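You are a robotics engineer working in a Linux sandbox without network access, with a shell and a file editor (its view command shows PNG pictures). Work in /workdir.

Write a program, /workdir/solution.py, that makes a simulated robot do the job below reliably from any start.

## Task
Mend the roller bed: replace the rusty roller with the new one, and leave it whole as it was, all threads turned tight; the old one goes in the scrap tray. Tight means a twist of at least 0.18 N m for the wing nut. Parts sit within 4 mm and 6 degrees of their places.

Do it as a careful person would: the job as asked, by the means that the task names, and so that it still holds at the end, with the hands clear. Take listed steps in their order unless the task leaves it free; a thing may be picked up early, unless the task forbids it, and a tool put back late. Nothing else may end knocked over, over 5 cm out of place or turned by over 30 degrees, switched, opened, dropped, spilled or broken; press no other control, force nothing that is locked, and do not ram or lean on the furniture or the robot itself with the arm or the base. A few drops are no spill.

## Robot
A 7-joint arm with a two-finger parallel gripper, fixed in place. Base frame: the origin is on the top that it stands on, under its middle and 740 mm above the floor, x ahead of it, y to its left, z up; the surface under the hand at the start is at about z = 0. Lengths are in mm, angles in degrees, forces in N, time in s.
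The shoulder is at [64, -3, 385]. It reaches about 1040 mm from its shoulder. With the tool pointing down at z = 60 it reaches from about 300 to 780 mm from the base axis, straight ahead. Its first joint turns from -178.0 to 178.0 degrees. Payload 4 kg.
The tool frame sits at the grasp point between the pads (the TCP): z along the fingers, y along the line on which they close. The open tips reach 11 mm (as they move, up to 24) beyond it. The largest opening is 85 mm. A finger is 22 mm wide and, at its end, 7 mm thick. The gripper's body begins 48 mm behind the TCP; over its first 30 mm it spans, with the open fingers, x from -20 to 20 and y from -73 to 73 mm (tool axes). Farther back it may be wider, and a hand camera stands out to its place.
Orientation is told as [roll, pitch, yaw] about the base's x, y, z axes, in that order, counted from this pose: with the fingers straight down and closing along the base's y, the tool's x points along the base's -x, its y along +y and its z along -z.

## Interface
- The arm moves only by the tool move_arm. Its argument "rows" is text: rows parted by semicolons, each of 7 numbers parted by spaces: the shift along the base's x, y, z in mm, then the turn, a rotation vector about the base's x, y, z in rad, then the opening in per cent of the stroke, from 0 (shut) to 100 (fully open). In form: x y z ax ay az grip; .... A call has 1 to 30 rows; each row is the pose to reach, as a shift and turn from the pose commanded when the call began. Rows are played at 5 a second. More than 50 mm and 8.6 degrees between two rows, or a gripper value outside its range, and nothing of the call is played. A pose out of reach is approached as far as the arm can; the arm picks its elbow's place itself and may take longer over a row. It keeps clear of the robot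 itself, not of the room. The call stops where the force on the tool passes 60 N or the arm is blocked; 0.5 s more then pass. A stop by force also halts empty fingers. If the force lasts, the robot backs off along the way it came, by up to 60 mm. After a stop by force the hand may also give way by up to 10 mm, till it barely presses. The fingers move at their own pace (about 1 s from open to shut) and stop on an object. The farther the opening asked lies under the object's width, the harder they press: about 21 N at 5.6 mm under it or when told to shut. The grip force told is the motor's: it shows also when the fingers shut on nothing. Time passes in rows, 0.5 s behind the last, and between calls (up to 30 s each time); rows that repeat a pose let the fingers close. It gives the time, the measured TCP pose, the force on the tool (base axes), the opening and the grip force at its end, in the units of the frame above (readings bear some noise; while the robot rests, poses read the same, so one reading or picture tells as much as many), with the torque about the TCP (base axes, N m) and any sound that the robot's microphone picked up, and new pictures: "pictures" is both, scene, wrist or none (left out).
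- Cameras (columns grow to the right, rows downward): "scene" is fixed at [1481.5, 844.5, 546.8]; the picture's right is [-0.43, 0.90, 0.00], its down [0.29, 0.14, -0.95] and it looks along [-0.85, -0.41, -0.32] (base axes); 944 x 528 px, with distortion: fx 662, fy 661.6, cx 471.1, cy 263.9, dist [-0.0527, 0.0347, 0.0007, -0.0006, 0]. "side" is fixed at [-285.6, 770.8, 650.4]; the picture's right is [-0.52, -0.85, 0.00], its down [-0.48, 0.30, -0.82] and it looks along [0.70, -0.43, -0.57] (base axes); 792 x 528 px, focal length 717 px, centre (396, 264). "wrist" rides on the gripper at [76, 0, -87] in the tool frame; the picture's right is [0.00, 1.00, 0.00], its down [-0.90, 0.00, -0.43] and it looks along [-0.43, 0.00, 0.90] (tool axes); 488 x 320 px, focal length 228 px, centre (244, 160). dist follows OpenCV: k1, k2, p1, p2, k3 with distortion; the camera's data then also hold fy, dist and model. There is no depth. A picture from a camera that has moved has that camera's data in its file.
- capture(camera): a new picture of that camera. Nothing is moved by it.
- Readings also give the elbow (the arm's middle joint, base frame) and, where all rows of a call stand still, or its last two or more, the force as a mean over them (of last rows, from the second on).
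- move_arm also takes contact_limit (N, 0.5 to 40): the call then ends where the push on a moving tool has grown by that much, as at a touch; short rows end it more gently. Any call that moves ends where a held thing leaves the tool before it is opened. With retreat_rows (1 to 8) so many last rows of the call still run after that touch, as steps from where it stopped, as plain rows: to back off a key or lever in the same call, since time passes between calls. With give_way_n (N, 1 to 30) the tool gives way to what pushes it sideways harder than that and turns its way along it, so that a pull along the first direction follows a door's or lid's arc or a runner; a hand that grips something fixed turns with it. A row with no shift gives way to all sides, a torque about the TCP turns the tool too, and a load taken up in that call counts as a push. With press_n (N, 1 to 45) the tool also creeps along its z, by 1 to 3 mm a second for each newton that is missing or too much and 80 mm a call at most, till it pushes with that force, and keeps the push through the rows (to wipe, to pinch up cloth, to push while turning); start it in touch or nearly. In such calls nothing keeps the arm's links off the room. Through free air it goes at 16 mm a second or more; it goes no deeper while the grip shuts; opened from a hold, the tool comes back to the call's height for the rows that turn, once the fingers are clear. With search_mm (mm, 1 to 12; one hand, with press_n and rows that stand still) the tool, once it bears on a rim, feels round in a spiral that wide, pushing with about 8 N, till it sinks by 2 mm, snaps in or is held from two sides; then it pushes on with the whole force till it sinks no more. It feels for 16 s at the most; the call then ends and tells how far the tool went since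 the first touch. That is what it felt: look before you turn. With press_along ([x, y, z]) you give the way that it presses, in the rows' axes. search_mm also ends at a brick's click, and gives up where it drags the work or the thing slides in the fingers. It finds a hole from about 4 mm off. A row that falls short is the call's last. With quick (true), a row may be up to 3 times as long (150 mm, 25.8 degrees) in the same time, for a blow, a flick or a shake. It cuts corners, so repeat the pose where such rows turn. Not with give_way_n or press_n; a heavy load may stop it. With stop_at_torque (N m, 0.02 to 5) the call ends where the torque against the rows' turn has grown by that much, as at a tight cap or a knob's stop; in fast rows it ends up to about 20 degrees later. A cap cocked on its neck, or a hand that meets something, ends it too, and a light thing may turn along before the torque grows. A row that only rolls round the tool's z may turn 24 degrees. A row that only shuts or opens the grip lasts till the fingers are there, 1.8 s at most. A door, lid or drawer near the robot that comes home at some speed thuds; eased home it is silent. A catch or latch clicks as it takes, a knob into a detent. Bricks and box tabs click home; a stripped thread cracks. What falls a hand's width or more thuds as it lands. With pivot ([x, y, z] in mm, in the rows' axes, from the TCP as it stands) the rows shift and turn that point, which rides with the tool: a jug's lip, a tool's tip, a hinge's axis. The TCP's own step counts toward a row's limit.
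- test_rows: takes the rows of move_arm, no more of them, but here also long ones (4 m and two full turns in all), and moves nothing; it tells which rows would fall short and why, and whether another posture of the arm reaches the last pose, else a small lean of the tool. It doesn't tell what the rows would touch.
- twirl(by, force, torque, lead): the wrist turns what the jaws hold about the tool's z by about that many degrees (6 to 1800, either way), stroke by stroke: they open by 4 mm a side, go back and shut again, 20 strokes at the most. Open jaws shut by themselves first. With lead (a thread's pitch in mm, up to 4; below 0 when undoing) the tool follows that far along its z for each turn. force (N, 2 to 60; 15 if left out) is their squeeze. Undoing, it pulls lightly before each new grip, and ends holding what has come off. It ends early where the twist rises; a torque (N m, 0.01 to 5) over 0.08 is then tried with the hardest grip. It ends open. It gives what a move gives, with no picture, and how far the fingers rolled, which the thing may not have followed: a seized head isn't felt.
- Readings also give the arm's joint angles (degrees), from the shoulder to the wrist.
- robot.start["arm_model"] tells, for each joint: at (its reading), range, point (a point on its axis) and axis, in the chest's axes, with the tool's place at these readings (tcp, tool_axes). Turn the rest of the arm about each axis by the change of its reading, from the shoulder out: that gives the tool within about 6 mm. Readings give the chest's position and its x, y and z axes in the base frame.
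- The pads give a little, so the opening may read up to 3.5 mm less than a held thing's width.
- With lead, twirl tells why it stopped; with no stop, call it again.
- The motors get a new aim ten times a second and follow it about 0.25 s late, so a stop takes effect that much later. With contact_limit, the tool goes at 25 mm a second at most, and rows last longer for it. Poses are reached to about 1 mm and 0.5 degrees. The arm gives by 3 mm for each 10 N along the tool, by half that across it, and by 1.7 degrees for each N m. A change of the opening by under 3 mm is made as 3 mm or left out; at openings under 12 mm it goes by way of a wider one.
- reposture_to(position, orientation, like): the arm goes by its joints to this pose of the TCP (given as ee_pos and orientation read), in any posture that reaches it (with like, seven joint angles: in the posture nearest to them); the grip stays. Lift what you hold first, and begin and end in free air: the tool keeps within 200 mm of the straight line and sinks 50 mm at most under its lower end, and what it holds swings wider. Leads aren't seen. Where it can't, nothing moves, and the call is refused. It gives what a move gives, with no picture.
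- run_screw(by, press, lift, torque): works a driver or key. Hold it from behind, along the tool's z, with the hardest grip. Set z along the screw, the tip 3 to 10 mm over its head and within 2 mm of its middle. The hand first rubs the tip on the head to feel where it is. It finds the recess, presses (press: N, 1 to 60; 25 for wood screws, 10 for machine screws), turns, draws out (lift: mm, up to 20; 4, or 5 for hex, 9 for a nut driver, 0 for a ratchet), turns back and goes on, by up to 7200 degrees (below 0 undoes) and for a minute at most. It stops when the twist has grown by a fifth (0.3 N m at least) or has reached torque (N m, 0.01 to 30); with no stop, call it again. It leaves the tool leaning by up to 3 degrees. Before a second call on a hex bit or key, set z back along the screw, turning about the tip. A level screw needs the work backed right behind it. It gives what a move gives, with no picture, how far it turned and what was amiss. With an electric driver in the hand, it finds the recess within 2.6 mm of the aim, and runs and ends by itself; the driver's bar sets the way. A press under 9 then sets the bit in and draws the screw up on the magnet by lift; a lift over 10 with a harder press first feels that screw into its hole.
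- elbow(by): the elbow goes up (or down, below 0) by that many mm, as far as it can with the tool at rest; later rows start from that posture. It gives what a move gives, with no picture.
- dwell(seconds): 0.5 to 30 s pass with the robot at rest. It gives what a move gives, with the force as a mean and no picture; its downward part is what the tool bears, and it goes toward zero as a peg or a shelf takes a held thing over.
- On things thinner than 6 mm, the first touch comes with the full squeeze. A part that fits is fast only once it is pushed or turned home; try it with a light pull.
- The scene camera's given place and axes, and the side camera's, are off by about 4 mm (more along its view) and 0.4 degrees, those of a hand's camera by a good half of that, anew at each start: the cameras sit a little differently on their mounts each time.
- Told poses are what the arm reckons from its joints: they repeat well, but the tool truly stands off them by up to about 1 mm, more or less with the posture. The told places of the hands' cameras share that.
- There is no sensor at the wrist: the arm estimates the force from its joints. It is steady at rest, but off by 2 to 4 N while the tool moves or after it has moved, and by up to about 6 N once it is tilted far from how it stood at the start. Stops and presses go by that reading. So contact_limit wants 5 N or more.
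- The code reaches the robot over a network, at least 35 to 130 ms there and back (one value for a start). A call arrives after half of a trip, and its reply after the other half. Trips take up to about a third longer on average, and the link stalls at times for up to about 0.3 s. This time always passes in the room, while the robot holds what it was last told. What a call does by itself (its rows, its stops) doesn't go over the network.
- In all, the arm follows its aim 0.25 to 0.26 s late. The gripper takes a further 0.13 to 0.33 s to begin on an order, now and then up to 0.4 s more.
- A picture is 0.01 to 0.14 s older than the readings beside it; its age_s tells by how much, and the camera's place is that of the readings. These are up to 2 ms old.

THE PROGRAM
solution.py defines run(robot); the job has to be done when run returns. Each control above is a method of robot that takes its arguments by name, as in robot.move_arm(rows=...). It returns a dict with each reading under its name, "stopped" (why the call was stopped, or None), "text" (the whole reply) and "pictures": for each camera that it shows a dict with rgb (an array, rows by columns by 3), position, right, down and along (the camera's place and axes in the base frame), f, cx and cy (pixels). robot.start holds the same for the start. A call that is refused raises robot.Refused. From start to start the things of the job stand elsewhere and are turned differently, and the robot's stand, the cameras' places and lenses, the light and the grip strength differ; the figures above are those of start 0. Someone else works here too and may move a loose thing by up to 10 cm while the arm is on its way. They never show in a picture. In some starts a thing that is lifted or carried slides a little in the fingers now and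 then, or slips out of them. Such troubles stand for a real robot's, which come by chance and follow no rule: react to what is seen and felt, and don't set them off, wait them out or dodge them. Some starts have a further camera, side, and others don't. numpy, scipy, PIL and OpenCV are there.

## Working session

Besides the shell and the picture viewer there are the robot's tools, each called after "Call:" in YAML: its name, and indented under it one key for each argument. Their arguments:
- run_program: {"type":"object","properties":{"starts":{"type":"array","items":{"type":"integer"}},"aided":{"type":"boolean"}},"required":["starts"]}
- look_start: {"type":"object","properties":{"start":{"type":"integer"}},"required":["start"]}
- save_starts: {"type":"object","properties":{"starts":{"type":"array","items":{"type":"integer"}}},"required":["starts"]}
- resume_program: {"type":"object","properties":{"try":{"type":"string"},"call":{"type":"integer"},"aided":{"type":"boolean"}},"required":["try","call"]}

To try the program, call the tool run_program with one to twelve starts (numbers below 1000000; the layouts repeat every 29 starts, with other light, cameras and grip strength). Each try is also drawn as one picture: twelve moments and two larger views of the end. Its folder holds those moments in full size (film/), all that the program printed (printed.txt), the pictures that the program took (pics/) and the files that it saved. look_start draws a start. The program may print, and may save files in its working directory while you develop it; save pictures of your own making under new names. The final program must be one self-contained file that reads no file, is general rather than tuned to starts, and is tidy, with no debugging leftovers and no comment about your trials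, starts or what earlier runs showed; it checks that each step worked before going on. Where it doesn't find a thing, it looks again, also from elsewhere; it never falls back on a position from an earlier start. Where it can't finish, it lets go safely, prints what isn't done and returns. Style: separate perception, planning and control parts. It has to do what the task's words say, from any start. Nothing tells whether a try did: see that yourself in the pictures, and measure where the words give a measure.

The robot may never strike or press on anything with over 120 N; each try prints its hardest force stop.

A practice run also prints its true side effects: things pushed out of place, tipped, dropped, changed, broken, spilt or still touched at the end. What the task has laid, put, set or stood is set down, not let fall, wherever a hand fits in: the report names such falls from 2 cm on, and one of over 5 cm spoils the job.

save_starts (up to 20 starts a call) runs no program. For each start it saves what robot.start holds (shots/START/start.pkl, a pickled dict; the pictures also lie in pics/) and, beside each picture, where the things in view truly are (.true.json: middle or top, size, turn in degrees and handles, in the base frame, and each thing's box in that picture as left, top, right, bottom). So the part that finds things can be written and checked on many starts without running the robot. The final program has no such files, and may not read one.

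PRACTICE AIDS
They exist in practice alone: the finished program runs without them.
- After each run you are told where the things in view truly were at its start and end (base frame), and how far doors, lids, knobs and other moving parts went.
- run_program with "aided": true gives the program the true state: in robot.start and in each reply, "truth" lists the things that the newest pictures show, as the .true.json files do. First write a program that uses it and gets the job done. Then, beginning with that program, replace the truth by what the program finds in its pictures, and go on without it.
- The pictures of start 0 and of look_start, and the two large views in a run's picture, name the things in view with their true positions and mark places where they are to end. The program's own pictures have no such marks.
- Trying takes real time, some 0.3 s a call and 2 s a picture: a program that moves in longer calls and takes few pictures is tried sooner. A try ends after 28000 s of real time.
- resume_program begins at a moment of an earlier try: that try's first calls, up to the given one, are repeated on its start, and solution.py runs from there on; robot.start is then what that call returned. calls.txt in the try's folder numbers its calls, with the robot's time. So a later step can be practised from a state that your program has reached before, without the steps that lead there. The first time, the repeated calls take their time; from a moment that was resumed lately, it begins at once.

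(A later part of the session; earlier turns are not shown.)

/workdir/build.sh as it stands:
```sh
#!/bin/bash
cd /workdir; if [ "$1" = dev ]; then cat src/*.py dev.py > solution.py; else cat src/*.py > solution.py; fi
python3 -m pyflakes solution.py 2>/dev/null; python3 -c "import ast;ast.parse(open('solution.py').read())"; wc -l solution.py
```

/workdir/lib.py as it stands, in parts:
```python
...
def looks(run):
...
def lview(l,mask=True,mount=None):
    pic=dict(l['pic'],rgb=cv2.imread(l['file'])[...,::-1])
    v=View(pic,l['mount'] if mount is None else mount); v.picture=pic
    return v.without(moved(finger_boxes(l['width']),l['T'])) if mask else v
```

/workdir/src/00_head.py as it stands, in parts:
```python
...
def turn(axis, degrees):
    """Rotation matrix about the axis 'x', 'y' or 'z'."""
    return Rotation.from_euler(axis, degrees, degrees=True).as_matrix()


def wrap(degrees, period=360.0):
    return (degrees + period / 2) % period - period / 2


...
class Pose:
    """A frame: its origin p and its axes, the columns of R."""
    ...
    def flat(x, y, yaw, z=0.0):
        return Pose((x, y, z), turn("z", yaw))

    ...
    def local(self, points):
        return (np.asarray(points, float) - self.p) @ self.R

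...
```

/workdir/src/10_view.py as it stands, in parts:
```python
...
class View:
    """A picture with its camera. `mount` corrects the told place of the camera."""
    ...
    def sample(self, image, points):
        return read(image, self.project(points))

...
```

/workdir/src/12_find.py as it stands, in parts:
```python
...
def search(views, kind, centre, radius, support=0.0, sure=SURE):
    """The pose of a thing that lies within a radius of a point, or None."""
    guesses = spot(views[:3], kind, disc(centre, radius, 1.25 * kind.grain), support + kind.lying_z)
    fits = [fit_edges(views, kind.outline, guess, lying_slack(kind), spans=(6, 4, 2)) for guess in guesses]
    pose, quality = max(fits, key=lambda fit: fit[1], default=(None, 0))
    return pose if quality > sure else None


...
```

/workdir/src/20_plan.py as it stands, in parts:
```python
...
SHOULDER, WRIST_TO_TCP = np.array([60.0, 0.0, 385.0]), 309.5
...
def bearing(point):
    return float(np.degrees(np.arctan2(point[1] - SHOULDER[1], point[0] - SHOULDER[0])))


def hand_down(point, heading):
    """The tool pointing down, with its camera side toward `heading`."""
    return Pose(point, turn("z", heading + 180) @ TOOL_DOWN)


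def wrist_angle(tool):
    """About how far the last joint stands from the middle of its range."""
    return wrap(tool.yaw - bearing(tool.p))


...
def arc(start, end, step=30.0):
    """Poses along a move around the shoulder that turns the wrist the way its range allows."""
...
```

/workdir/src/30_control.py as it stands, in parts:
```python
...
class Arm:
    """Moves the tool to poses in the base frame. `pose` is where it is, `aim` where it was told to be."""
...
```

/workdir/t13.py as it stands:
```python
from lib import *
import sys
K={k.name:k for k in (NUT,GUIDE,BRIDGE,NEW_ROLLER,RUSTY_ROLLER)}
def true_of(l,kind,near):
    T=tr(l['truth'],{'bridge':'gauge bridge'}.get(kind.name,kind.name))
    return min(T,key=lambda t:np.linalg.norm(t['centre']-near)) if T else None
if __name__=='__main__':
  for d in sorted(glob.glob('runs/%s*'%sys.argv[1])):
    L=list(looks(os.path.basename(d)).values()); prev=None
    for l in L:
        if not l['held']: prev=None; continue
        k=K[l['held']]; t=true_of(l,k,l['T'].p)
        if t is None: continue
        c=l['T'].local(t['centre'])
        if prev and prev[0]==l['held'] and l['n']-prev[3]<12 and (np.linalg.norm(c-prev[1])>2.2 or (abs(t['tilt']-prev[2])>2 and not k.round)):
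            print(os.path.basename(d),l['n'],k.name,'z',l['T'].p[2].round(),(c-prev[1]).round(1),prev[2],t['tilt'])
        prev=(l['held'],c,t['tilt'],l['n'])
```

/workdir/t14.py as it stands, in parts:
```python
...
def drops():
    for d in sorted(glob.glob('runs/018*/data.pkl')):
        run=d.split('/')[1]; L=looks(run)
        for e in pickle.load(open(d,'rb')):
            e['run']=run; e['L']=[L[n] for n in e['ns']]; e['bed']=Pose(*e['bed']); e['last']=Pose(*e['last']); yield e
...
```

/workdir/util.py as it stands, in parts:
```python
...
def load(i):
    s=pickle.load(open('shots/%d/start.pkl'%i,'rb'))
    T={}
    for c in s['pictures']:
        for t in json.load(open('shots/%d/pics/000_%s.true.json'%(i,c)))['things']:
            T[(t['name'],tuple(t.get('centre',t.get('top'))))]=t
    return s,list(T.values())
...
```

```bash
cd /workdir && cat lib.py t14.py | head -120; ls runs | tail -30; grep -n "put_on\|insert\|inspect\|#" runs/016_start0/log.txt | tail -42 | cut -c1-200
```

```text
import glob,pickle,numpy as np,cv2,time,util,mont
exec(''.join(open(f).read() for f in sorted(glob.glob('/workdir/src/*.py'))),globals())
def surveys():
    for f in sorted(glob.glob('/workdir/runs/01[34]_start*/survey.pkl')):
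        yield int(f.split('start')[1].split('/')[0]),pickle.load(open(f,'rb'))
def tr(T,name): return [t for t in T if t['name']==name]
def draw(view,pose,outline,k=2,col=(0,0,255),im=None):
    if im is None: im=cv2.resize(np.asarray(view.picture['rgb'])[...,::-1].copy(),None,fx=k,fy=k,interpolation=cv2.INTER_CUBIC)
    for e in outline(pose.local(view.camera.p)):
        for u in view.project(pose(e.points)):
            cv2.circle(im,tuple(np.round(((u+.5)*k-.5)*16).astype(int).tolist()),12,col,-1,cv2.LINE_AA,4)
    return im
def sview(d,mount=np.zeros(6)):
    T=tool_pose(d['reading'])
    return View(d['pic'],mount).without([b.moved(T) for b in finger_boxes(d['reading']['gripper_width'])])
import os
def fitted():
    if os.path.exists('/workdir/v/fitted.pkl'): F=pickle.load(open('/workdir/v/fitted.pkl','rb'))
    else: F={}
    for i,S in surveys():
        if i not in F:
            vs=[sview(d) for d in S['data']]
            r1,q1=fit_edges(vs[:1],bed_outline,spot_bed(vs[:1])[0],(10,10,0,0,0,5))
            p,q=fit_edges(vs,bed_outline,r1,(5,5,1,.2,.2,2),mount_slack=(2.5,2.5,2.5,.3,.3,.3))
            F[i]=(p.p,p.R,vs[0].mount); pickle.dump(F,open('/workdir/v/fitted.pkl','wb'))
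        T=util.load(i)[1]+[t for d in S['data'] for t in d['truth']]; p=Pose(*F[i][:2])
        if p.local(tr(T,'rusty roller')[0]['centre'])[0]<0: p=p@Pose.flat(0,0,180)
        yield i,S,[sview(d,F[i][2]) for d in S['data']],p,T
def looks(run):
    d=glob.glob('/workdir/runs/%s*'%run)[0]
    L=pickle.load(open(d+'/looks.pkl','rb'))
    F=sorted(glob.glob(d+'/pics/*_wrist.png'),key=lambda f:int(os.path.basename(f).split('_')[0]))
    F=[f for f in F if not os.path.basename(f).startswith('000')]
    F=F[len(F)-len(L):] if len(F)>len(L) else F
    for l,f in zip(L,F):
        l['file']=f; l['T']=Pose(*l['tool'])
    return {l['n']:l for l in L}
def lview(l,mask=True,mount=None):
    pic=dict(l['pic'],rgb=cv2.imread(l['file'])[...,::-1])
    v=View(pic,l['mount'] if mount is None else mount); v.picture=pic
    return v.without(moved(finger_boxes(l['width']),l['T'])) if mask else v
from lib import *
np.set_printoptions(precision=0,suppress=True)
def drops():
    for d in sorted(glob.glob('runs/018*/data.pkl')):
        run=d.split('/')[1]; L=looks(run)
        for e in pickle.load(open(d,'rb')):
            e['run']=run; e['L']=[L[n] for n in e['ns']]; e['bed']=Pose(*e['bed']); e['last']=Pose(*e['last']); yield e
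if __name__=='__main__':
  D=sorted(drops(),key=lambda e:e['kind'])
  for e in D:
    t=e['true']; b=e['bed']
    print(e['kind'][-5:],e['run'][9:],'from',b.local(e['last'].p)[:2],round(e['z']),'->',(str(b.local(t['centre']))+' t%d %s'%(t['tilt'],np.array(t['foot_top_z']))) if t else None,len(e['ns']))
014_start10
014_start12
014_start15
014_start17
014_start2
014_start20
014_start21
014_start23
014_start24
014_start8
015_start0
016_start0
017_start1
017_start2
017_start3
017_start4
017_start5
017_start6
017_start7
017_start8
018_start10
018_start11
018_start12
018_start13
018_start14
018_start15
018_start16
018_start17
018_start5
018_start9
192:      inspect #372 True q0.74 [ 1.  -0.3 25.9][ 0.3 -0.  44.9] ERR [-0.4  0.7  1.3] yaw 22.8 tilt 0
194:    rises #375 False [450.  285.  145.8]
196:  > tighten  #375
197:    grip #379 [ 0.1  0.1 32. ] w15.7
198:    grip #384 [ 0.2  0.  32.1] w15.7
199:    grip #389 [ 0.   0.6 30.8] w15.7
200:    grip #394 [ 0.3  0.  30.4] w15.7
201:    grip #399 [ 0.1  0.3 30. ] w15.7
202:    grip #404 [ 0.3  0.3 29.4] w15.7
203:    grip #409 [ 0.3  0.1 28.8] w15.7
204:    grip #414 [ 0.2  0.3 27.8] w15.7
205:    grip #419 [ 0.1  0.4 27.3] w15.7
206:    grip #424 [ 0.3  0.4 26.8] w15.7
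207:    grip #429 [ 0.1  0.5 26.2] w15.7
208:    grip #434 [ 0.7  0.2 25.7] w15.7
209:    #435 t735 [450.2 284.3 138.4] F [0.3, -1.0, -1.5] Tz 0.05 w 15.7 stopped in row 9: the torque grew by the amount asked; the commanded pose is now the measured one 
212:> fasten wing nut #440
213:  > take wing nut #440
214:    still_there #444 True q1.00 [165.3 503.    0.1][ 0.   0.  -2.6] ERR [ 0.3 -1.   0.1] yaw 0.4 tilt 0
215:    still_there #447 True q1.00 [165.6 503.    0.2][ 0.   0.  -2.5] ERR [ 0.6 -1.   0.2] yaw 0.5 tilt 0
216:    inspect #449 True q0.91 [ 0.1  0.5 25.7][-0.1  0.1  0.3] ERR [ 0.4 -0.8  0.2] yaw 0.5 tilt 0
217:    > lift  #449
218:  > put_on  #450
219:    > insert  #450
220:      inspect #451 True q0.89 [ 0.1  0.8 25.7][-0.1  0.1  0.3] ERR [ 0.5 -1.2 -0.5] yaw 0.5 tilt 0
221:      inspect #454 True q0.78 [ 0.1  0.5 25.7][-0.1  0.1  1.4] ERR [0.  0.6 0.4] yaw 0.9 tilt 0
222:      inspect #457 True q0.95 [ 0.2  0.4 25.7][-0.1  0.1  0.6] ERR [-0.1  0.5  0.7] yaw 0.0 tilt 0
224:    rises #461 False [450.2 474.8 144.4]
226:  > tighten  #461
227:    grip #465 [ 0.6  0.6 33. ] w16.7
228:    grip #470 [ 0.9  0.4 32.3] w16.7
229:    grip #475 [-0.   0.8 31.3] w16.7
230:    grip #480 [ 0.6  0.6 31. ] w16.7
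231:    grip #485 [-0.   1.  30.4] w15.7
232:    grip #490 [ 0.4  1.  29.4] w15.7
233:    grip #495 [ 0.2  1.  28.7] w15.7
234:    grip #500 [ 0.3  0.8 27.9] w15.7
235:    grip #505 [ 0.2  1.  27.6] w15.7
236:    grip #510 [ 0.3  0.8 27.1] w15.7
237:    grip #515 [ 0.4  0.7 26.6] w15.7
238:    grip #520 [ 0.2  0.7 26. ] w15.7
239:    #521 t896 [449.9 474.8 138.7] F [0.8, -1.7, -1.3] Tz 0.13 w 16.0 stopped in row 9: the torque grew by the amount asked; the commanded pose is now the measured one 
```

```bash
cd /workdir && python t14.py; grep -n "DROP\|Stopped" runs/017*/printed.txt | cut -c1-170; sed -n 452,456p runs/016_start0/calls.txt | cut -c1-150
cat > solution.py <<'E'
import numpy as np
def run(robot):
    def mv(rows,**k):
        r=robot.move_arm(rows=rows,**k); print(k,r['t'],r['ee_pos'],r['force'],r['gripper_width'],r['stopped'],[l for l in r['text'].split('\n') if 'first touch' in l or 'felt' in l][:2]); return r
    print(robot.start['ee_pos'])
    for dx,dy in ((2,1),(-3,0),(0,0),(1,-3.5),(1.2,0)):
        z0=mv('%f %f 0 0 0 0 0'%(dx,dy))['ee_pos']
        r=mv('0 0 -22 0 0 0 0',contact_limit=8)
        r=mv('0 0 0 0 0 0 0;0 0 0 0 0 0 0',press_n=8,search_mm=5); 
        if dx==2: print(r['text'][:600])
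        p=np.array(r['ee_pos']); s=np.array(robot.start['ee_pos'])
        mv('0 0 %f 0 0 0 0;%f %f %f 0 0 0 0'%(s[2]-p[2],*(s-p)))
E
```

```text
ridge 10 from [242.  54.] 165 -> [198.  36.  15.] t0 [ 0. 30.] 3
ridge 11 from [-99. -84.] 165 -> [-60. -57.  80.] t1 [63. 96.] 3
ridge 12 from [-0.  0.] 295 -> [ 0. -0. 97.] t0 [ 82. 112.] 3
ridge 13 from [-177. -108.] 165 -> [-165.  -41.   59.] t25 [  0. 117.] 3
ridge 14 from [-0.  0.] 165 -> [ 1.  0. 97.] t0 [ 82. 112.] 3
ridge 15 from [-266.  170.] 165 -> [-263.  170.   15.] t0 [ 0. 30.] 3
ridge 16 from [0. 0.] 164 -> [ 0. -1. 97.] t0 [ 82. 112.] 3
ridge 17 from [-140.  104.] 165 -> [-115.   86.   80.] t1 [63. 96.] 3
ridge 5 from [0. 0.] 234 -> [ 0.  0. 97.] t0 [ 82. 112.] 3
oller 10 from [31.  0.] 142 -> [34.  4. 68.] t76 [ 24. 112.] 3
oller 11 from [-101.   30.] 131 -> [-157.   29.   60.] t27 [ -3. 123.] 3
oller 12 from [-340.  196.] 62 -> [-345.  194.   19.] t37 [-8. 46.] 3
oller 14 from [-246. -109.] 136 -> [-234. -108.   19.] t53 [-8. 46.] 3
oller 15 from [-95. 192.] 74 -> [-96. 190.  19.] t6 [-2. 40.] 3
oller 17 from [32. -0.] 141 -> [64. -1. 66.] t96 [45. 86.] 3
oller 5 from [-345.  225.] 82 -> [-306.  184.   19.] t8 [-2. 40.] 3
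oller 10 from [399. 108.] 92 -> [375.  68.  33.] t20 [-4. 70.] 3
oller 13 from [-398.   17.] 128 -> [-432.  -10.   23.] t44 [-4. 50.] 1
oller 15 from [123.   8.] 124 -> [166.  -7.  37.] t126 [-12.  85.] 3
oller 17 from [32.  1.] 97 -> [31.  2. 47.] t7 [26. 68.] 3
guide 10 from [  0. -95.] 163 -> [  1. -94.  68.] t0 [54. 82.] 3
guide 10 from [172. -48.] 163 -> [202. -10.  52.] t15 [  0. 103.] 3
guide 11 from [154. -19.] 163 -> [251. -52.  31.] t87 [ 0. 62.] 3
guide 13 from [ -1. -95.] 164 -> [  1. -95.  68.] t0 [54. 82.] 3
guide 13 from [164. 170.] 163 -> [124. 162.  14.] t0 [ 0. 28.] 3
guide 15 from [ 198. -115.] 163 -> [ 353. -310. -726.] t0 [-740. -712.] 1
guide 15 from [-0. 96.] 163 -> [-1. 94. 68.] t0 [54. 82.] 3
guide 17 from [-148. -155.] 163 -> [-108. -185.   12.] t90 [ 0. 24.] 3
g nut 10 from [  45. -164.] 165 -> [  43. -166.   11.] t0 [ 0. 22.] 3
g nut 11 from [ -68. -153.] 80 -> [ -69. -153.   11.] t0 [ 0. 22.] 3
g nut 11 from [ 69. 157.] 165 -> [ 87. 136.   8.] t90 [-6. 22.] 3
g nut 12 from [-0. 95.] 164 -> [  0.  95. 131.] t0 [120. 142.] 3
g nut 13 from [-109. -148.] 165 -> [-122. -175.    8.] t90 [-6. 22.] 3
g nut 14 from [ -72. -160.] 45 -> [ -74. -157.   11.] t0 [ 0. 22.] 3
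g nut 14 from [ 68. 142.] 146 -> [ 68. 141.  11.] t0 [ 0. 22.] 3
g nut 15 from [ 51. 249.] 38 -> [ 52. 248.  11.] t0 [ 0. 22.] 3
g nut 16 from [ -45. -164.] 165 -> [ -17. -135.    8.] t90 [-6. 22.] 3
g nut 16 from [-68. 141.] 58 -> [-68. 141.  11.] t0 [ 0. 22.] 3
g nut 17 from [212. 236.] 128 -> [183. 239.  11.] t0 [ 0. 22.] 2
g nut 5 from [  45. -165.] 165 -> [  30. -136.   11.] t0 [ 0. 22.] 3
g nut 5 from [-216.  163.] 163 -> [-215.  163.   11.] t0 [ 0. 22.] 3
runs/017_start1/printed.txt:1:Stopped: too many tries with the wing nut. Not done: turn a wing nut on and tight; turn a wing nut on and tight.
runs/017_start2/printed.txt:1:Stopped: the wing nut could not be set down. Not done: turn a wing nut on and tight; turn a wing nut on and tight.
runs/017_start2/printed.txt:2:locate wing nut #359; DROP wing nut sli #471 z161; locate wing nut #473 calls 501 t 800.7
runs/017_start3/printed.txt:1:Stopped: too many tries with the wing nut. Not done: turn a wing nut on and tight; turn a wing nut on and tight.
runs/017_start4/printed.txt:1:Stopped: the rusty roller could not be laid in the tray. Not done: lay the rusty roller in the scrap tray; fit the new roller; put back a si
runs/017_start5/printed.txt:1:Stopped: the hand did not get through (None). Not done: put back the bridge; turn a wing nut on and tight; turn a wing nut on and tight.
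runs/017_start5/printed.txt:2:DROP bridge slipp #342 z61; locate bridge #344 calls 350 t 580.2
runs/017_start6/printed.txt:1:Stopped: too many tries with the wing nut. Not done: turn a wing nut on and tight; turn a wing nut on and tight.
runs/017_start7/printed.txt:1:Stopped: the wing nut is nowhere to be seen. Not done: turn a wing nut on and tight.
runs/017_start7/printed.txt:2:DROP wing nut sli #455 z162; locate wing nut #457 calls 487 t 849.2
runs/017_start8/printed.txt:1:Stopped: too many tries with the wing nut. Not done: turn a wing nut on and tight; turn a wing nut on and tight.
452 758.5 s move_arm
453 763.4 s move_arm
454 764.2 s move_arm
455 765.0 s move_arm
456 766.4 s move_arm
```

Call:
resume_program:
  try: "016_start0"
  call: 454

```text
start 0: the program ran to its end; ended at 828 s after 20 calls; force stops 0; side effects: bed nut1 is still touched; picture: runs/019_start0/film.png
truly, at the start (base frame, mm): roller middle [546.0, 380.0, 47.0], turned 180.0 degrees; roller middle [482.0, 380.0, 47.0], turned 180.0 degrees; new roller middle [683.0, 360.0, 27.0], turned 180.0 degrees; roller middle [354.0, 380.0, 47.0], turned 180.0 degrees; side guide middle [450.0, 475.0, 68.0], turned -180.0 degrees; side guide middle [450.0, 285.0, 68.0], turned -180.0 degrees; gauge bridge middle [450.0, 380.0, 97.0], turned -180.0 degrees; wing nut middle [450.0, 475.0, 123.0], turned -180.0 degrees; wing nut middle [450.0, 285.0, 123.0], turned -180.0 degrees; rusty roller middle [418.0, 380.0, 47.0], turned 180.0 degrees; bed scrap top [128.0, 301.0, 4.0], turned -178.0 degrees; scrap tray middle [128.0, 301.0, 20.0], turned -178.0 degrees; leaflet middle [530.0, 53.0, 133.0], turned -178.0 degrees
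truly, at the end (base frame, mm): roller middle [546.0, 380.0, 47.0], turned 180.0 degrees; roller middle [482.0, 380.0, 47.0], turned 180.0 degrees; new roller middle [417.0, 381.0, 47.0], turned -180.0 degrees; roller middle [354.0, 380.0, 47.0], turned 180.0 degrees; side guide middle [450.0, 476.0, 68.0], turned 180.0 degrees; side guide middle [450.0, 285.0, 68.0], turned 180.0 degrees; gauge bridge middle [449.0, 381.0, 97.0], turned 180.0 degrees; wing nut middle [450.0, 475.0, 130.0], turned -41.0 degrees; wing nut middle [450.0, 285.0, 123.0], turned -94.0 degrees; rusty roller middle [129.0, 301.0, 23.0], turned -178.0 degrees; bed scrap top [128.0, 301.0, 4.0], turned -178.0 degrees; scrap tray middle [128.0, 301.0, 20.0], turned -178.0 degrees; leaflet middle [530.0, 53.0, 133.0], turned -178.0 degrees
 0.0, 0.0], [0.0, 1.0, 0.0], [0.0, 0.0, 1.0]]
stopped in row 2: it sank and bears again, or is held from two sides; the commanded pose is now the me
{} 773.9 [449.1, 473.8, 160.7] [0.8, 0.2, -0.6] 16.7 None []
{} 774.6 [446.3, 474.1, 161.4] [1.5, -0.1, -1.3] 16.7 None []
{'contact_limit': 8} 776.0 [445.8, 474.2, 154.5] [1.0, -1.5, 0.0] 16.7 stopped in row 1: the force on the tool changed by as much as was asked; the commanded pose now lies on the row's line, as far along as the tool got []
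{'press_n': 8, 'search_mm': 5} 784.0 [449.2, 475.1, 146.6] [-0.3, -1.0, 0.0] 16.7 stopped in row 2: it sank and bears again, or is held from two sides; the commanded pose is now the measured one ['the tool went since the first touch: [3.1, 0.6, -7.6]']
{} 785.0 [449.2, 473.4, 160.8] [0.2, -1.0, -1.0] 16.7 None []
{} 785.8 [449.0, 473.7, 161.0] [0.1, -1.0, -1.4] 16.7 None []
{'contact_limit': 8} 787.4 [449.4, 475.1, 149.0] [0.3, -0.9, -0.3] 16.7 stopped in row 1: the force on the tool changed by as much as was asked; the commanded pose now lies on the row's line, as far along as the tool got []
{'press_n': 8, 'search_mm': 5} 804.6 [449.7, 474.1, 146.1] [1.0, -1.0, 6.9] 16.7 None ['the tool went since the first touch: [0.6, -0.8, -2.9]']
{} 805.8 [449.3, 472.6, 155.7] [1.4, -1.1, -1.3] 16.7 None []
{} 806.6 [450.2, 469.2, 156.4] [0.1, -1.0, -1.4] 16.7 None []
{'contact_limit': 8} 807.7 [450.7, 469.1, 153.3] [0.2, -1.5, 0.4] 16.7 stopped in row 1: the force on the tool changed by as much as was asked; the commanded pose now lies on the row's line, as far along as the tool got []
{'press_n': 8, 'search_mm': 5} 815.6 [450.5, 474.1, 145.2] [-0.9, -0.7, 0.7] 15.7 stopped in row 2: it sank and bears again, or is held from two sides; the commanded pose is now the measured one ['the tool went since the first touch: [-0.5, 4.9, -8.0]']
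{} 816.5 [450.2, 474.0, 158.7] [1.3, 0.6, -8.3] 4.0 None []
{} 817.4 [450.3, 474.1, 158.7] [0.5, 0.4, -9.6] 4.0 None []
{'contact_limit': 8} 818.6 [450.3, 474.1, 158.7] [-0.9, -1.9, -3.5] 4.0 stopped in row 1: the force on the tool changed by as much as was asked; the commanded pose now lies on the row's line, as far along as the tool got []
{'press_n': 8, 'search_mm': 5} 826.5 [450.2, 473.7, 158.3] [0.2, -1.1, -2.2] 4.0 stopped in row 2: it sank and bears again, or is held from two sides; the commanded pose is now the measured one ['the tool went since the first touch: [-0.1, -0.5, -0.3]']
{} 827.5 [450.1, 473.6, 158.3] [2.8, 0.4, -8.0] 4.0 None []
```

```bash
cd /workdir
cat > t15.py <<'E'
from t14 import *
D=[e for e in drops() if e['kind']=='side guide' and e['true'] and e['true']['tilt']>60]
ims=[]
for e in D:
    for l in e['L'][1:]:
        ims.append(cv2.resize(cv2.imread(l['file']),None,fx=1.5,fy=1.5,interpolation=cv2.INTER_CUBIC))
cv2.imwrite('v/a.png',np.vstack([np.hstack(ims[:2]),np.hstack(ims[2:4])]))
L=looks('018_start9'); print(list(L))
ims=[cv2.imread(l['file']) for l in L.values()][:8]
ims+= [0*ims[0]]*(8-len(ims))
cv2.imwrite('v/b.png',np.vstack([np.hstack(ims[:4]),np.hstack(ims[4:8])]))
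E
python t15.py; cat runs/018_start9/printed.txt | tail -5; grep -n "SHORT" runs/017*/log.txt runs/018*/log.txt | cut -c1-600
```

```text
[5, 8, 11, 14, 17, 20, 23, 26]
Stopped: the scrap tray is nowhere to be seen. Not done: find the things and mend the bed.
 calls 30 t 50.7
runs/018_start13/log.txt:100:SHORT #283 [ 550.9 -702.8  293.3][-148.8   -4.8 -111.8] t: 509.4 | ee_pos: [550.9, -702.8, 293.3] | orientation: [-31.2, 4.8, 68.2] | force: [1.6, -0.2, 1.6] | wrist_torque: [0.02, 0.35, 0.04] | gripper_width: 85.0 | grip_force: 0.1 | joint angles: [-61.1, 76.3, -35.4, 1.9, 19.2, 74.7, -50.0] | elbow: [252.1, -360.0, 487.9] | out of reach, approached as far as the arm can: row 2 (row 2: joint 4 at its end (1 is at the shoulder); short by 3.0 mm and 5.0 degrees) | joints allow a turn about th
runs/018_start13/log.txt:101:SHORT #284 [ 549.3 -697.4  291.5][-149.9   -5.6 -108.9] t: 510.4 | ee_pos: [549.3, -697.4, 291.5] | orientation: [-30.1, 5.6, 71.1] | force: [1.2, 0.4, -1.3] | wrist_torque: [-0.03, 0.12, -0.04] | gripper_width: 85.0 | grip_force: 0.1 | joint angles: [-60.9, 76.5, -35.4, 1.3, 19.3, 76.3, -47.1] | elbow: [253.0, -360.1, 486.9] | out of reach, approached as far as the arm can: row 2 (row 2: joint 4 at its end (1 is at the shoulder); short by 2.0 mm and 6.0 degrees) | joints allow a turn about 
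runs/018_start16/log.txt:87:    SHORT #238 [ 700.9 -169.   417.6][177.7  -0.3  52.8] t: 425.2 | ee_pos: [700.9, -169.0, 417.6] | orientation: [2.3, 0.3, -127.2] | force: [1.2, 1.9, -0.9] | wrist_torque: [-0.18, 0.25, -0.12] | gripper_width: 52.4 | grip_force: 0.0 | joint angles: [-14.7, 62.6, -44.3, 1.3, 44.5, 114.3, 66.8] | elbow: [417.0, -101.0, 583.1] | out of reach, approached as far as the arm can: row 7 (row 7: joint 4 at its end (1 is at the shoulder); short by 13.0 mm and 2.0 degrees) | joints allow a turn about
runs/018_start16/log.txt:90:SHORT #240 [ 699.7 -168.7  421.5][177.6  -0.4  52.8] t: 427.6 | ee_pos: [699.7, -168.7, 421.5] | orientation: [2.4, 0.4, -127.2] | force: [0.9, -0.9, -2.6] | wrist_torque: [0.26, 0.16, 0.17] | gripper_width: 85.1 | grip_force: 0.1 | joint angles: [-14.7, 62.3, -44.2, 1.1, 44.5, 114.5, 66.9] | elbow: [415.9, -100.9, 585.1] | out of reach, approached as far as the arm can: row 1 (row 1: joint 4 at its end (1 is at the shoulder); short by 27.0 mm and 0.0 degrees) | joints allow a turn about 
runs/018_start16/log.txt:91:SHORT #242 [ 699.5 -168.8  424.7][177.2  -0.4  52.8] t: 429.1 | ee_pos: [699.5, -168.8, 424.7] | orientation: [2.8, 0.4, -127.2] | force: [3.2, -0.3, -0.8] | wrist_torque: [0.21, 0.65, 0.02] | gripper_width: 85.1 | grip_force: 0.1 | joint angles: [-15.4, 61.3, -44.5, 3.3, 44.1, 113.6, 66.0] | elbow: [411.9, -104.0, 590.9] | out of reach, approached as far as the arm can: row 1 (row 1: joint 4 at its end (1 is at the shoulder); short by 19.0 mm and 0.0 degrees) | joints allow a turn about 
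runs/018_start17/log.txt:63:SHORT #188 [ 94.7 710.3 266.7][180.   -0.3  90.3] t: 344.0 | ee_pos: [94.7, 710.3, 266.7] | orientation: [0.0, 0.3, -89.7] | force: [-1.3, -0.3, 0.0] | wrist_torque: [-0.07, -0.08, 0.08] | gripper_width: 84.8 | grip_force: 0.1 | joint angles: [86.5, 74.2, -30.1, 3.3, 29.7, 102.7, 2.1] | elbow: [90.9, 403.1, 502.9] | out of reach, approached as far as the arm can: row 4 (row 4: joint 4 at its end (1 is at the shoulder); short by 27.0 mm and 0.0 degrees) | joints allow a turn about the t
```

View /workdir/v/a.png

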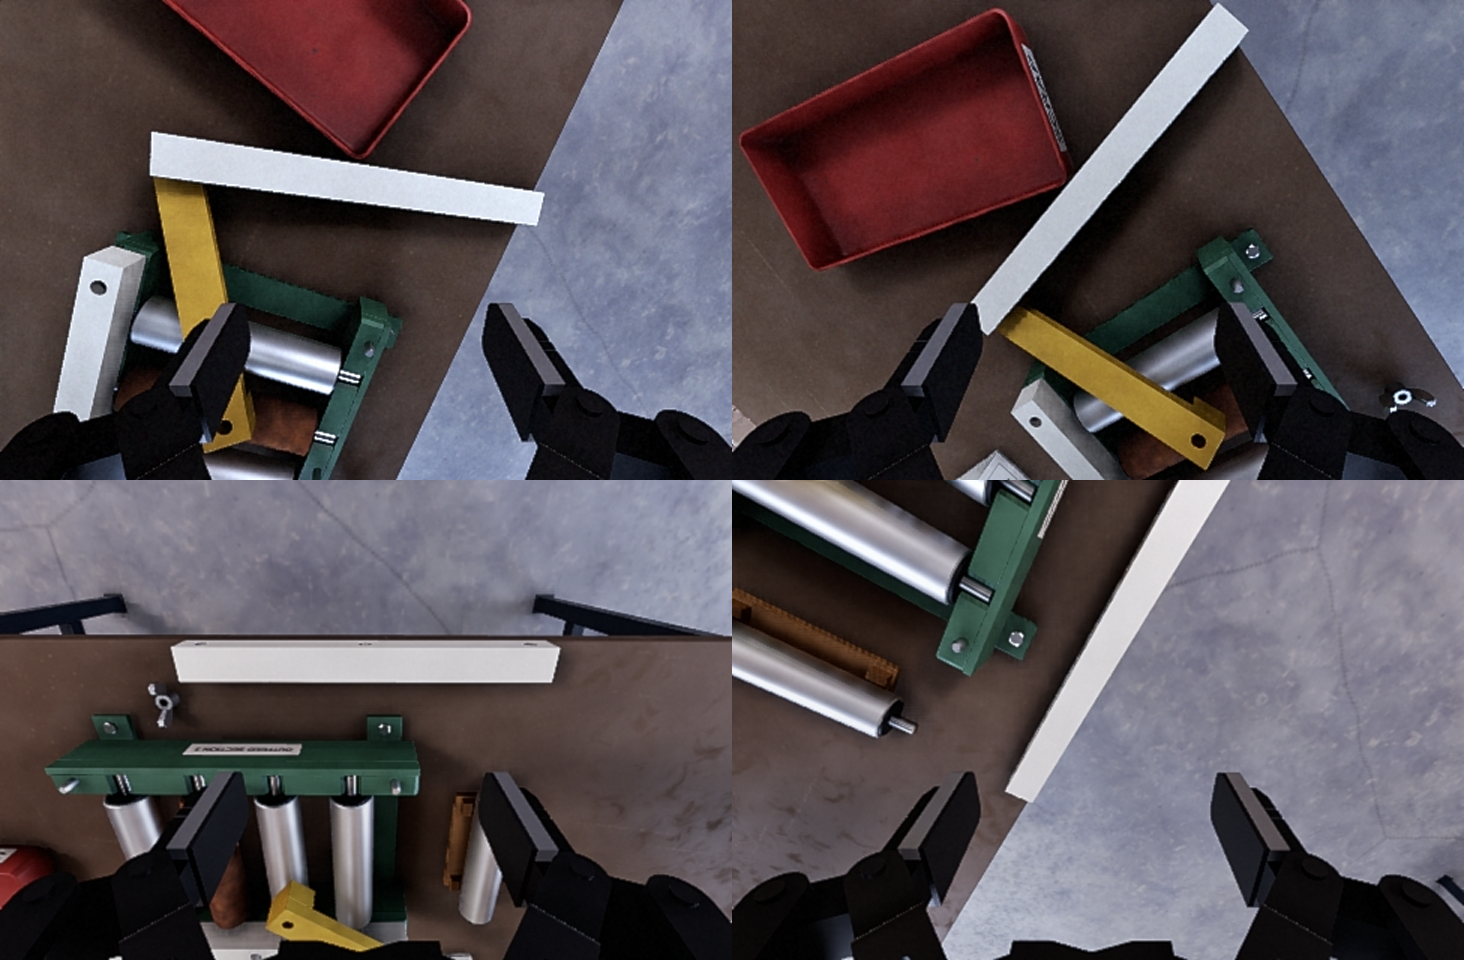

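View /workdir/v/b.png

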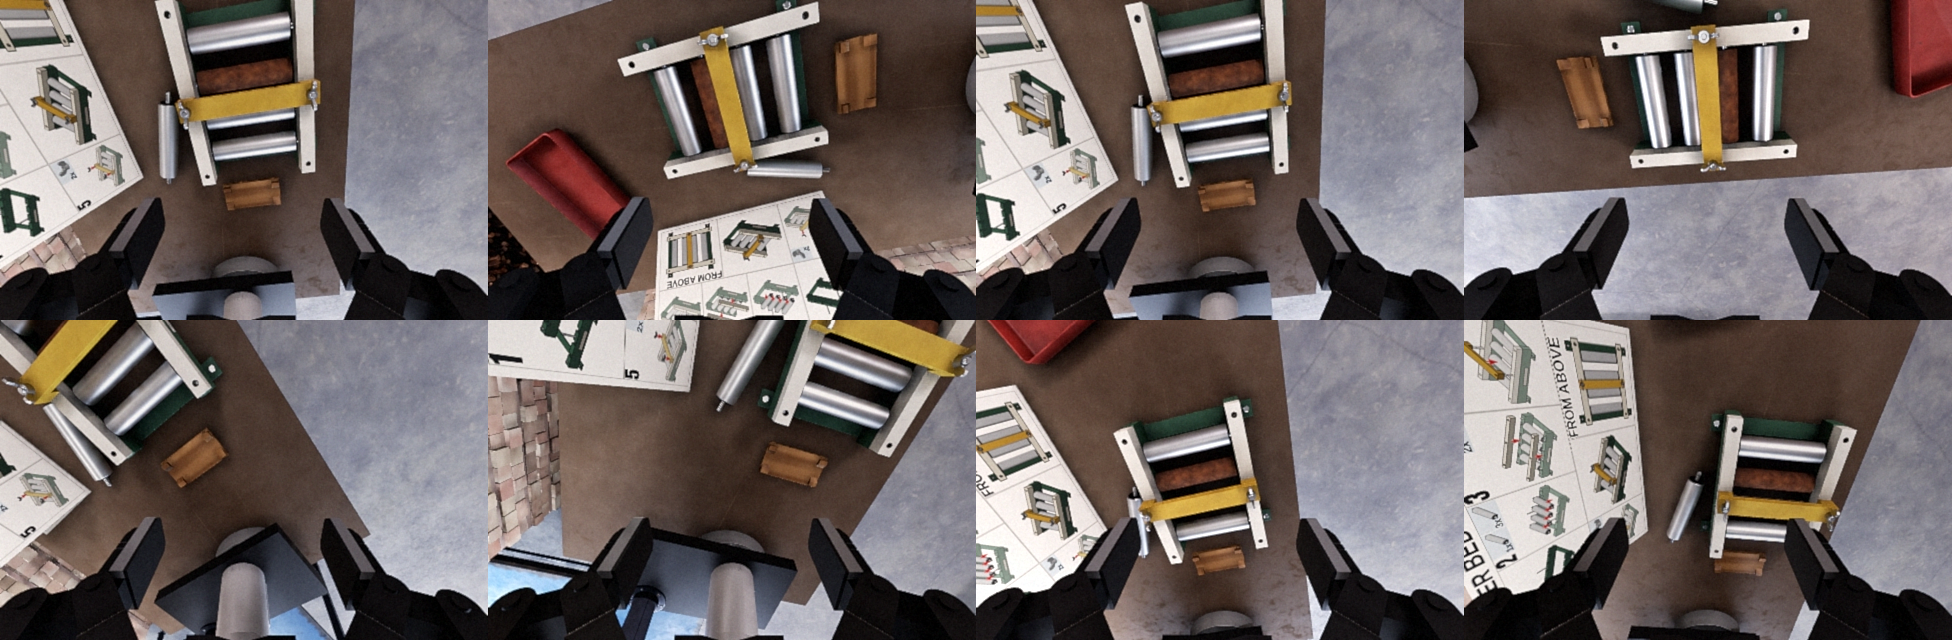

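```bash
cd /workdir && tail -22 runs/017_start5/log.txt | cut -c1-220; grep -n "wing nut" runs/017_start2/log.txt | tail -5; sed -n '/> fasten/,$p' runs/017_start2/log.txt | tail -32 | cut -c1-170; ls runs/017_start5; head -12 runs/017_start5/log.txt | cut -c1-150
```

```text
    inspect #319 True q1.00 [-0.7 -0.2 30.3][-0.1  0.5 -0. ] ERR [-0.4 -0.7  0.5] yaw -0.1 tilt 0
    > lift  #319
  > insert  #320
    inspect #321 True q0.97 [-0.  -0.3 30.4][-0.1  0.6 -0.1] ERR [-0.2 -0.8  0.7] yaw -0.1 tilt 0
    inspect #325 True q0.95 [-1.1 -0.4 30.8][-0.1  0.4 -0.1] ERR [-0.8 -1.  -0.7] yaw 0.0 tilt 1
    inspect #328 True q0.88 [-0.8 -0.4 31.2][-0.1  0.5 -0.1] ERR [-1.  -1.1 -0.5] yaw -0.5 tilt 0
    = True
  > let_go  #328
  sits_well #331 True q0.88 ERR [-1.1 -1.1 -0.1] yaw -0.2 tilt 0
  = True
> fit bridge #331
  > take bridge #331
    still_there #336 True q1.00 [-64.2 354.6   0.1][  0.   0. 120.] ERR [-0.2 -1.4  0.1] yaw -0.0 tilt 0
    still_there #339 True q1.00 [-64.3 354.5   0. ][  0.   0. 120.] ERR [-0.3 -1.5  0. ] yaw -0.0 tilt 0
    inspect #341 True q0.97 [-16.   -0.5  32.2][-0.   0.2  0. ] ERR [-0.7 -0.5  0. ] yaw -0.2 tilt 0
    > lift  #341
      #342 t568 [-72.4 369.   61. ] F [0.1, -1.9, -0.5] Tz -0.1 w 0.0 stopped in row 2: the held thing left the tool; the commanded pose is now the measured one 
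      ! Dropped('the bridge slipped out of the fingers')
    ! Dropped('the bridge slipped out of the fingers')
  ! Dropped('the bridge slipped out of the fingers')
> locate bridge #344
  ! Trouble('the hand did not get through (None)')
270:> fasten wing nut #479
271:  > take wing nut #479
284:    ! Trouble('the wing nut could not be set down')
285:  ! Trouble('the wing nut could not be set down')
288:  ! Trouble('the wing nut could not be set down')
    still_there #465 True q1.00 [487.8 155.7   0.1][  0.    0.  -44.6] ERR [ 1.8 -1.3  0.1] yaw 0.4 tilt 0
    inspect #467 True q0.89 [ 0.4 -0.2 26. ][-0.1 -0.  -0.3] ERR [ 1.9 -1.1  0.1] yaw 0.4 tilt 0
    > lift  #467
  > put_on  #468
    > insert  #468
      inspect #469 True q0.92 [ 0.7 -0.5 26. ][-0.1 -0.  -0.6] ERR [ 2.6 -1.4  0. ] yaw 0.1 tilt 0
      #471 t758 [569.4  83.7 160.9] F [0.0, 1.0, 1.9] Tz -0.04 w 0.0 stopped in row 9: the held thing left the tool; the commanded pose is now the measured one 
      ! Dropped('the wing nut slipped out of the fingers')
    ! Dropped('the wing nut slipped out of the fingers')
  ! Dropped('the wing nut slipped out of the fingers')
> locate wing nut #473
  = [556.  100.4  -0.2][  0.    0.  -32.7] ERR [ 2.   0.4 -0.2] yaw -0.7 tilt 0
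> fasten wing nut #479
  > take wing nut #479
    still_there #483 True q1.00 [556.1  99.9  -0.1][  0.    0.  -32.2] ERR [ 2.1 -0.1 -0.1] yaw -0.2 tilt 0
    still_there #486 True q1.00 [556.6  99.5  -0. ][  0.    0.  -32.2] ERR [ 2.6 -0.5 -0. ] yaw -0.2 tilt 0
    inspect #488 True q0.77 [-3.9 -0.1 25.7][ 0.1 10.   0.7] ERR [ 1.5 -1.1 -0. ] yaw 0.5 tilt 0
    > lift  #488
  > put_on  #489
    > insert  #489
      inspect #490 True q0.75 [-4.3 -0.2 25.6][ 0.  10.   0.5] ERR [ 1.6 -0.9 -0. ] yaw 0.4 tilt 0
      inspect #493 False q0.37 [-4.3 -0.2 25.6][ 0.  10.   0.5] ERR [-0.2  0.8 -0.1] yaw 0.7 tilt 0
      = False
    = False
  > park  #494
    inspect #495 False q0.33 [-4.3 -0.2 25.6][ 0.  10.   0.5] ERR [-0.2  1.  -0.3] yaw 0.7 tilt 0
    ! Trouble('the wing nut could not be set down')
  ! Trouble('the wing nut could not be set down')
> park  #495
  inspect #496 False q0.45 [-4.3 -0.2 25.6][ 0.  10.   0.5] ERR [-0.2  1.  -0.3] yaw 0.7 tilt 0
  ! Trouble('the wing nut could not be set down')
#497 t795 [655.6 -53.3 151.5] F [-0.5, 0.5, 0.4] Tz -0.09 w 16.7 stopped in row 1: the force on the tool changed by as much as was asked; the commanded pose now lies on t
calls.txt
film
film.png
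log.txt
looks.pkl
pics
printed.txt
solution.py
> survey  #0
  = [338.9 438.6  -0.1][ 0.   0.  44.8] mount [-0.2  1.8  0.2 -0.1 -0.3  0.1]
    wing nut [405.9 371.2 111.9][ 0.   0.  44.8] -> [286.9 194.6   0. ][ 0.   0.  44.8]
    wing nut [271.9 505.9 111.9][ 0.   0.  44.8] -> [ 70.9 402.6   0. ][ 0.   0.  44.8]
    side guide [405.9 371.2  53.9][ 0.   0.  44.8] -> [254.9 610.6   0. ][ 0.   0.  52.3]
    side guide [271.9 505.9  53.9][ 0.   0.  44.8] -> [-17.1 394.6   0. ][  0.    0.  119.8]
    bridge [338.9 438.6  81.9][  0.    0.  134.8] -> [-65.1 354.6   0. ][  0.    0.  119.8]
    rusty roller [361.6 461.1  46.9][  0.    0.  134.8] -> None
    leaflet [216.9 619.5   0.1][ 0.   0.  52.1] -> None
    scrap tray [498.7 647.8   0.4][  0.    0.  133.4] -> None
    new roller [159.5 288.6  25.6][  0.    0.6 135.4] -> None
    roller rest [159.5 288.6   0. ][  0.    0.6 135.4] -> None
```

```bash
cd /workdir && ./build.sh && cat >> solution.py <<'E'

import re,pickle
def run(robot):
    arm=Arm(robot); s=arm.aim; out={}
    for b in list(range(-90,60,30))+list(range(60,151,10)):
      for z in (30,160,260,370):
        for a in (-120,-60,0,60,120):
            at=lambda r: hand_down(SHOULDER*(1,1,0)+turn('z',b)@(r,0,0)+(0,0,z),b+a)
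            P=arc(s,at(470)); P=[P[i] for i in np.unique(np.linspace(0,len(P)-1,6).astype(int))]; k=len(P)
            rs=list(range(450,219,-10)); P+=[at(r) for r in rs]
            rows=[]; 
            for p in P:
                spin=wrap(bearing(p.p)-bearing(s.p))+wrist_angle(p)-wrist_angle(s)
                rows.append(' '.join('%.4f'%v for v in (*(p.p-s.p),0,0,np.radians(spin),100)))
            try: t=robot.test_rows(rows=';'.join(rows))['text']
            except robot.Refused as e: t='REF '+str(e)
            out[b,z,a]=(k,t)
    pickle.dump(out,open('map.pkl','wb'))
    print(out[110,160,60][1][:700])
E
```

```text
1596 solution.py
```

Call:
run_program:
  starts: [5]
  aided: true

```text
start 5: the program ran to its end; ended at 20 s after 300 calls; force stops 0; side effects: none; picture: runs/020_start5/film.png
truly, at the start (base frame, mm): roller middle [271.0, 371.0, 47.0], turned 45.0 degrees; roller middle [317.0, 416.0, 47.0], turned 45.0 degrees; new roller middle [161.0, 288.0, 27.0], turned 45.0 degrees; roller middle [407.0, 506.0, 47.0], turned 45.0 degrees; side guide middle [407.0, 371.0, 68.0], turned 45.0 degrees; side guide middle [272.0, 506.0, 68.0], turned 45.0 degrees; gauge bridge middle [339.0, 438.0, 97.0], turned 45.0 degrees; wing nut middle [407.0, 371.0, 123.0], turned 45.0 degrees; wing nut middle [272.0, 506.0, 123.0], turned 45.0 degrees; rusty roller middle [362.0, 461.0, 47.0], turned 45.0 degrees; bed scrap top [498.0, 649.0, 4.0], turned 44.0 degrees
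truly, at the end (base frame, mm): roller middle [271.0, 371.0, 47.0], turned 45.0 degrees; roller middle [317.0, 416.0, 47.0], turned 45.0 degrees; new roller middle [161.0, 288.0, 27.0], turned 45.0 degrees; roller middle [407.0, 506.0, 47.0], turned 45.0 degrees; side guide middle [407.0, 371.0, 68.0], turned 45.0 degrees; side guide middle [272.0, 506.0, 68.0], turned 45.0 degrees; gauge bridge middle [339.0, 438.0, 97.0], turned 45.0 degrees; wing nut middle [407.0, 371.0, 123.0], turned 45.0 degrees; wing nut middle [272.0, 506.0, 123.0], turned 45.0 degrees; rusty roller middle [362.0, 461.0, 47.0], turned 45.0 degrees; bed scrap top [498.0, 649.0, 4.0], turned 44.0 degrees
would fall short: row 24, 25, 26, 27, 28, 29, 30 (row 24: the arm would meet the robot's body; short by 10.0 mm and 0.0 degrees; no clear posture reaches the last pose from here)
```

```bash
cd /workdir && python - <<'E'
import pickle,re
M=pickle.load(open('runs/020_start5/map.pkl','rb'))
for b in sorted({k[0] for k in M}):
    s=''
    for z in (30,160,260,370):
        for a in (-120,-60,0,60,120):
            k,t=M[b,z,a]
            m=re.search(r'short: row (\d+)',t)
            s+=' REF' if t.startswith('REF') else ('   -' if not m else ' arc' if int(m[1])<=k else '%4d'%(450-10*(int(m[1])-k-1)))
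        s+=' |'
    print('%4d'%b,s)
print({t[:150] for k,t in M.values() if 'body' not in t}.__len__()); print([ (q,t[:200]) for q,(k,t) in M.items() if 'body' not in t and 'every' not in t][:4])
E
```

```text
 -90  240 220 220 230 230 |   -   -   -   -   - |   -   -   -   -   - |   -   -   -   -   - |
 -60  240 220 220 230 230 |   -   -   -   -   - |   -   -   -   -   - |   -   -   -   -   - |
 -30  240 220 230 230 230 |   -   -   -   -   - |   -   -   -   -   - |   -   -   -   -   - |
   0  240 220 230 230 230 |   -   -   -   -   - |   -   -   -   -   - |   -   -   -   -   - |
  30  230 230 230 230 230 |   -   -   -   -   - |   -   -   -   -   - |   -   -   -   -   - |
  60  260 230 230 260 230 |   -   -   -   -   - |   -   -   -   -   - |   -   -   -   -   - |
  70  280 230 240 280 230 |   -   -   -   -   - |   -   -   -   -   - |   -   -   -   -   - |
  80  280 280 240 280 280 |   -   -   -   -   - |   -   -   -   -   - |   -   -   -   -   - |
  90  280 280 230 280 280 |   -   - 270   - 220 |   -   -   -   -   - |   -   -   -   -   - |
 100  290 280 240 290 280 |   -   - 220 220 270 |   -   - 220 220 270 |   -   - 220 220 270 |
 110  300 280 260 300 290 | 280 260 260 280 290 | 280 arc 260 280 290 | 280 260 250 280 290 |
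 120  320 300 280 320 300 | 300 280 280 300 300 | 300 280 280 300 300 | 300 280 280 300 300 |
 130  300 320 280 270 320 | 300 300 280 280 300 | 300 arc 280 280 300 | 360 360 290 280 300 |
 140  290 290 260 260 290 | 290 280 250 260 280 | 290 280 270 270 280 | arc 330 330 290 280 |
 150  260 250 230 230 250 | 260 220 250 240 220 | 260   - 300 270   - | arc 380 320   - 290 |
17
[((-90, 30, -120), 'would fall short: row 28, 29, 30 (row 28: joint 4 at its end (1 is at the shoulder); short by 7.0 mm and 0.0 degrees; no clear posture reaches the last pose from here; it does with the tool turned by '), ((-90, 30, -60), 'would fall short: row 30 (row 30: joint 4, 7 at its end (1 is at the shoulder); short by 12.0 mm and 0.0 degrees; no clear posture reaches the last pose from here; it does with the tool turned by [4.0'), ((-90, 30, 0), 'would fall short: row 30 (row 30: joint 4 at its end (1 is at the shoulder); short by 10.0 mm and 0.0 degrees; no clear posture reaches the last pose from here; it does with the tool turned by [0.0, -'), ((-90, 30, 60), 'would fall short: row 29, 30 (row 29: joint 4 at its end (1 is at the shoulder); short by 4.0 mm and 0.0 degrees; no clear posture reaches the last pose from here; it does with the tool turned by [13.')]
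```

```bash
cd /workdir
cp -r src src_v1; cat t10.py; cat > t15.py <<'E'
from t14 import *
from t13 import true_of,K
D=[e for e in drops() if e['kind']=='bridge' and e['true']['centre'][2]<16]
ims=[]
for e in D:
  for l in e['L'][1:]:
    t=e['true']; P=Pose.flat(*t['centre'][:2],t['yaw']+90); v=lview(l)
    s=1 if P.local(v.camera.p)[1]>0 else -1
    xs=np.arange(-115,115,.2); zs=np.arange(38,-8,-.2)
    pts=np.stack(np.broadcast_arrays(xs[None],16.*s,zs[:,None]),-1)
    im=(v.sample(v.rgb,P(pts))[...,::-1]*400).clip(0,255).astype(np.uint8).copy()
    for x in (-108,-82,82,108): im[:,int((x+115)/.2)]=(255,0,0)
    for z in (0,18,30): im[int((38-z)/.2),::4]=(255,0,0)
    ims.append(im); print(P.local(v.camera.p))
cv2.imwrite('v/a.png',np.vstack(ims))
E
python t15.py 2>&1 | tail -5
```

```text
from lib import *
import sys
np.set_printoptions(precision=0,suppress=True,linewidth=200)
class FakeBench(Bench):
    def __init__(s,bed):
        s.corner=bed.p[:2]-s.REACH; o=np.arange(0,2*s.REACH,s.CELL)
        P=bed.local(grid(s.corner[0]+o,s.corner[1]+o,[0]).reshape(len(o),-1,3).transpose(1,0,2))
        s.bare=(P[...,1]>-200)&(P[...,1]<420)&(abs(P[...,0])<480); s.top=s.bare.astype(np.uint8)
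def world_of(i):
    T=util.load(i)[1]
    if i+29<40: T+=util.load(i+29)[1]
    for k,S in SV.items():
        if k==i: T+=[t for d in S['data'] for t in d['truth']]
    b=tr(T,'gauge bridge')[0]; bed=Pose.flat(*b['centre'][:2],b['yaw']); t=tr(T,'bed scrap')[0]
    if bed.local(t['top'])[0]<0: bed=bed.turned('z',180)
    w=World(); w.bed=bed; w.bench=FakeBench(bed); w.fixed+=moved(FRAME_BOXES,bed)+moved(REST_BOXES,bed@Pose.flat(-235,20,90))
    for x in (-96,-32,96): w.fixed+=moved(ROLLER_BOXES,bed@Pose.flat(x,0,90,47))
    for l in tr(T,'leaflet')[:1]: w.fixed+=moved(LEAFLET_BOXES,Pose.flat(*l['centre'][:2],l['yaw'])@Pose((0,-96.5,0)))
    def seated(k,p): p=bed@p; return Thing(k,p,p)
    r=(tr(T,'new roller') or [dict(centre=bed((-235,20,27)),yaw=bed.yaw)])[0]
    w.things=[seated(GUIDE,Pose((0,y,54))) for y in(-95,95)]+[seated(BRIDGE,Pose.flat(0,0,90,82))]+[seated(NUT,Pose((0,y,112))) for y in(-95,95)]+[seated(RUSTY_ROLLER,Pose.flat(32,0,90,47)),Thing(NEW_ROLLER,Pose.flat(*r['centre'][:2],r['yaw']+90,r['centre'][2])),Thing(TRAY,Pose.flat(*t['top'][:2],t['yaw']+90))]
    return w
SV=dict(surveys())
def plot(w,extra=[]):
    im=np.full((380,560,3),255,np.uint8); f=lambda P:((w.bed.local(P)[:,:2]*(1,-1)+(560,500))/2).astype(np.int32)
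    cv2.line(im,(0,350),(560,350),(0,0,0))
    for b in w.boxes(): cv2.polylines(im,[cv2.convexHull(f(b.points()))],True,(120,120,120))
    for b in extra: cv2.polylines(im,[cv2.convexHull(f(b.points()))],True,(0,0,255))
    return im
if __name__=='__main__':
  ims=[]
  for i in range(29):
    w=world_of(i); t0=time.time()
    try:
        for th in w.things[:5]: th.parking=plan_parking(w,th,th.pose)
        t1=time.time()
        for th in w.things[:5]: th.pose=th.parking
        rusty,new,tray=w.things[5:]
        g=plan_grip(w,rusty,lambda h:plan_scrapping(w,rusty,h,tray)[0]); sp=plan_scrapping(w,rusty,g.hold,tray)[1]; rusty.pose=sp; st=sp@g.hold.inverse()
        g2=plan_grip(w,new,lambda h:plan_setting(w,new,h,rusty.seat)[0])
        lean=lambda t:round(np.degrees(np.arccos(min(1,-t.R[2,2]))))
        print(i,'scrap lean',lean(g.tool),lean(st),'drop',round(sp.p[2]-23),'| new lean',lean(g2.tool),g2.hold.p,g2.opening,round(hand_cost(g2.tool,g2.opening,w.obstacles(new))),plan_setting(w,new,g2.hold,rusty.seat)[0],round(t1-t0,1),round(time.time()-t1,1))
        ims.append(plot(w,[b for th in w.things[:5] for b in th.boxes]+moved(finger_boxes(48)[1:],g2.tool)))
    except Exception as e: print(i,'FAIL',repr(e)); ims.append(plot(w))
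  mont.mont(ims,6,330,'v/a.png',list(range(29)))
[  4.  75. 285.]
[-66. -33. 285.]
[ -1. -77. 286.]
[-67. -37. 286.]
```

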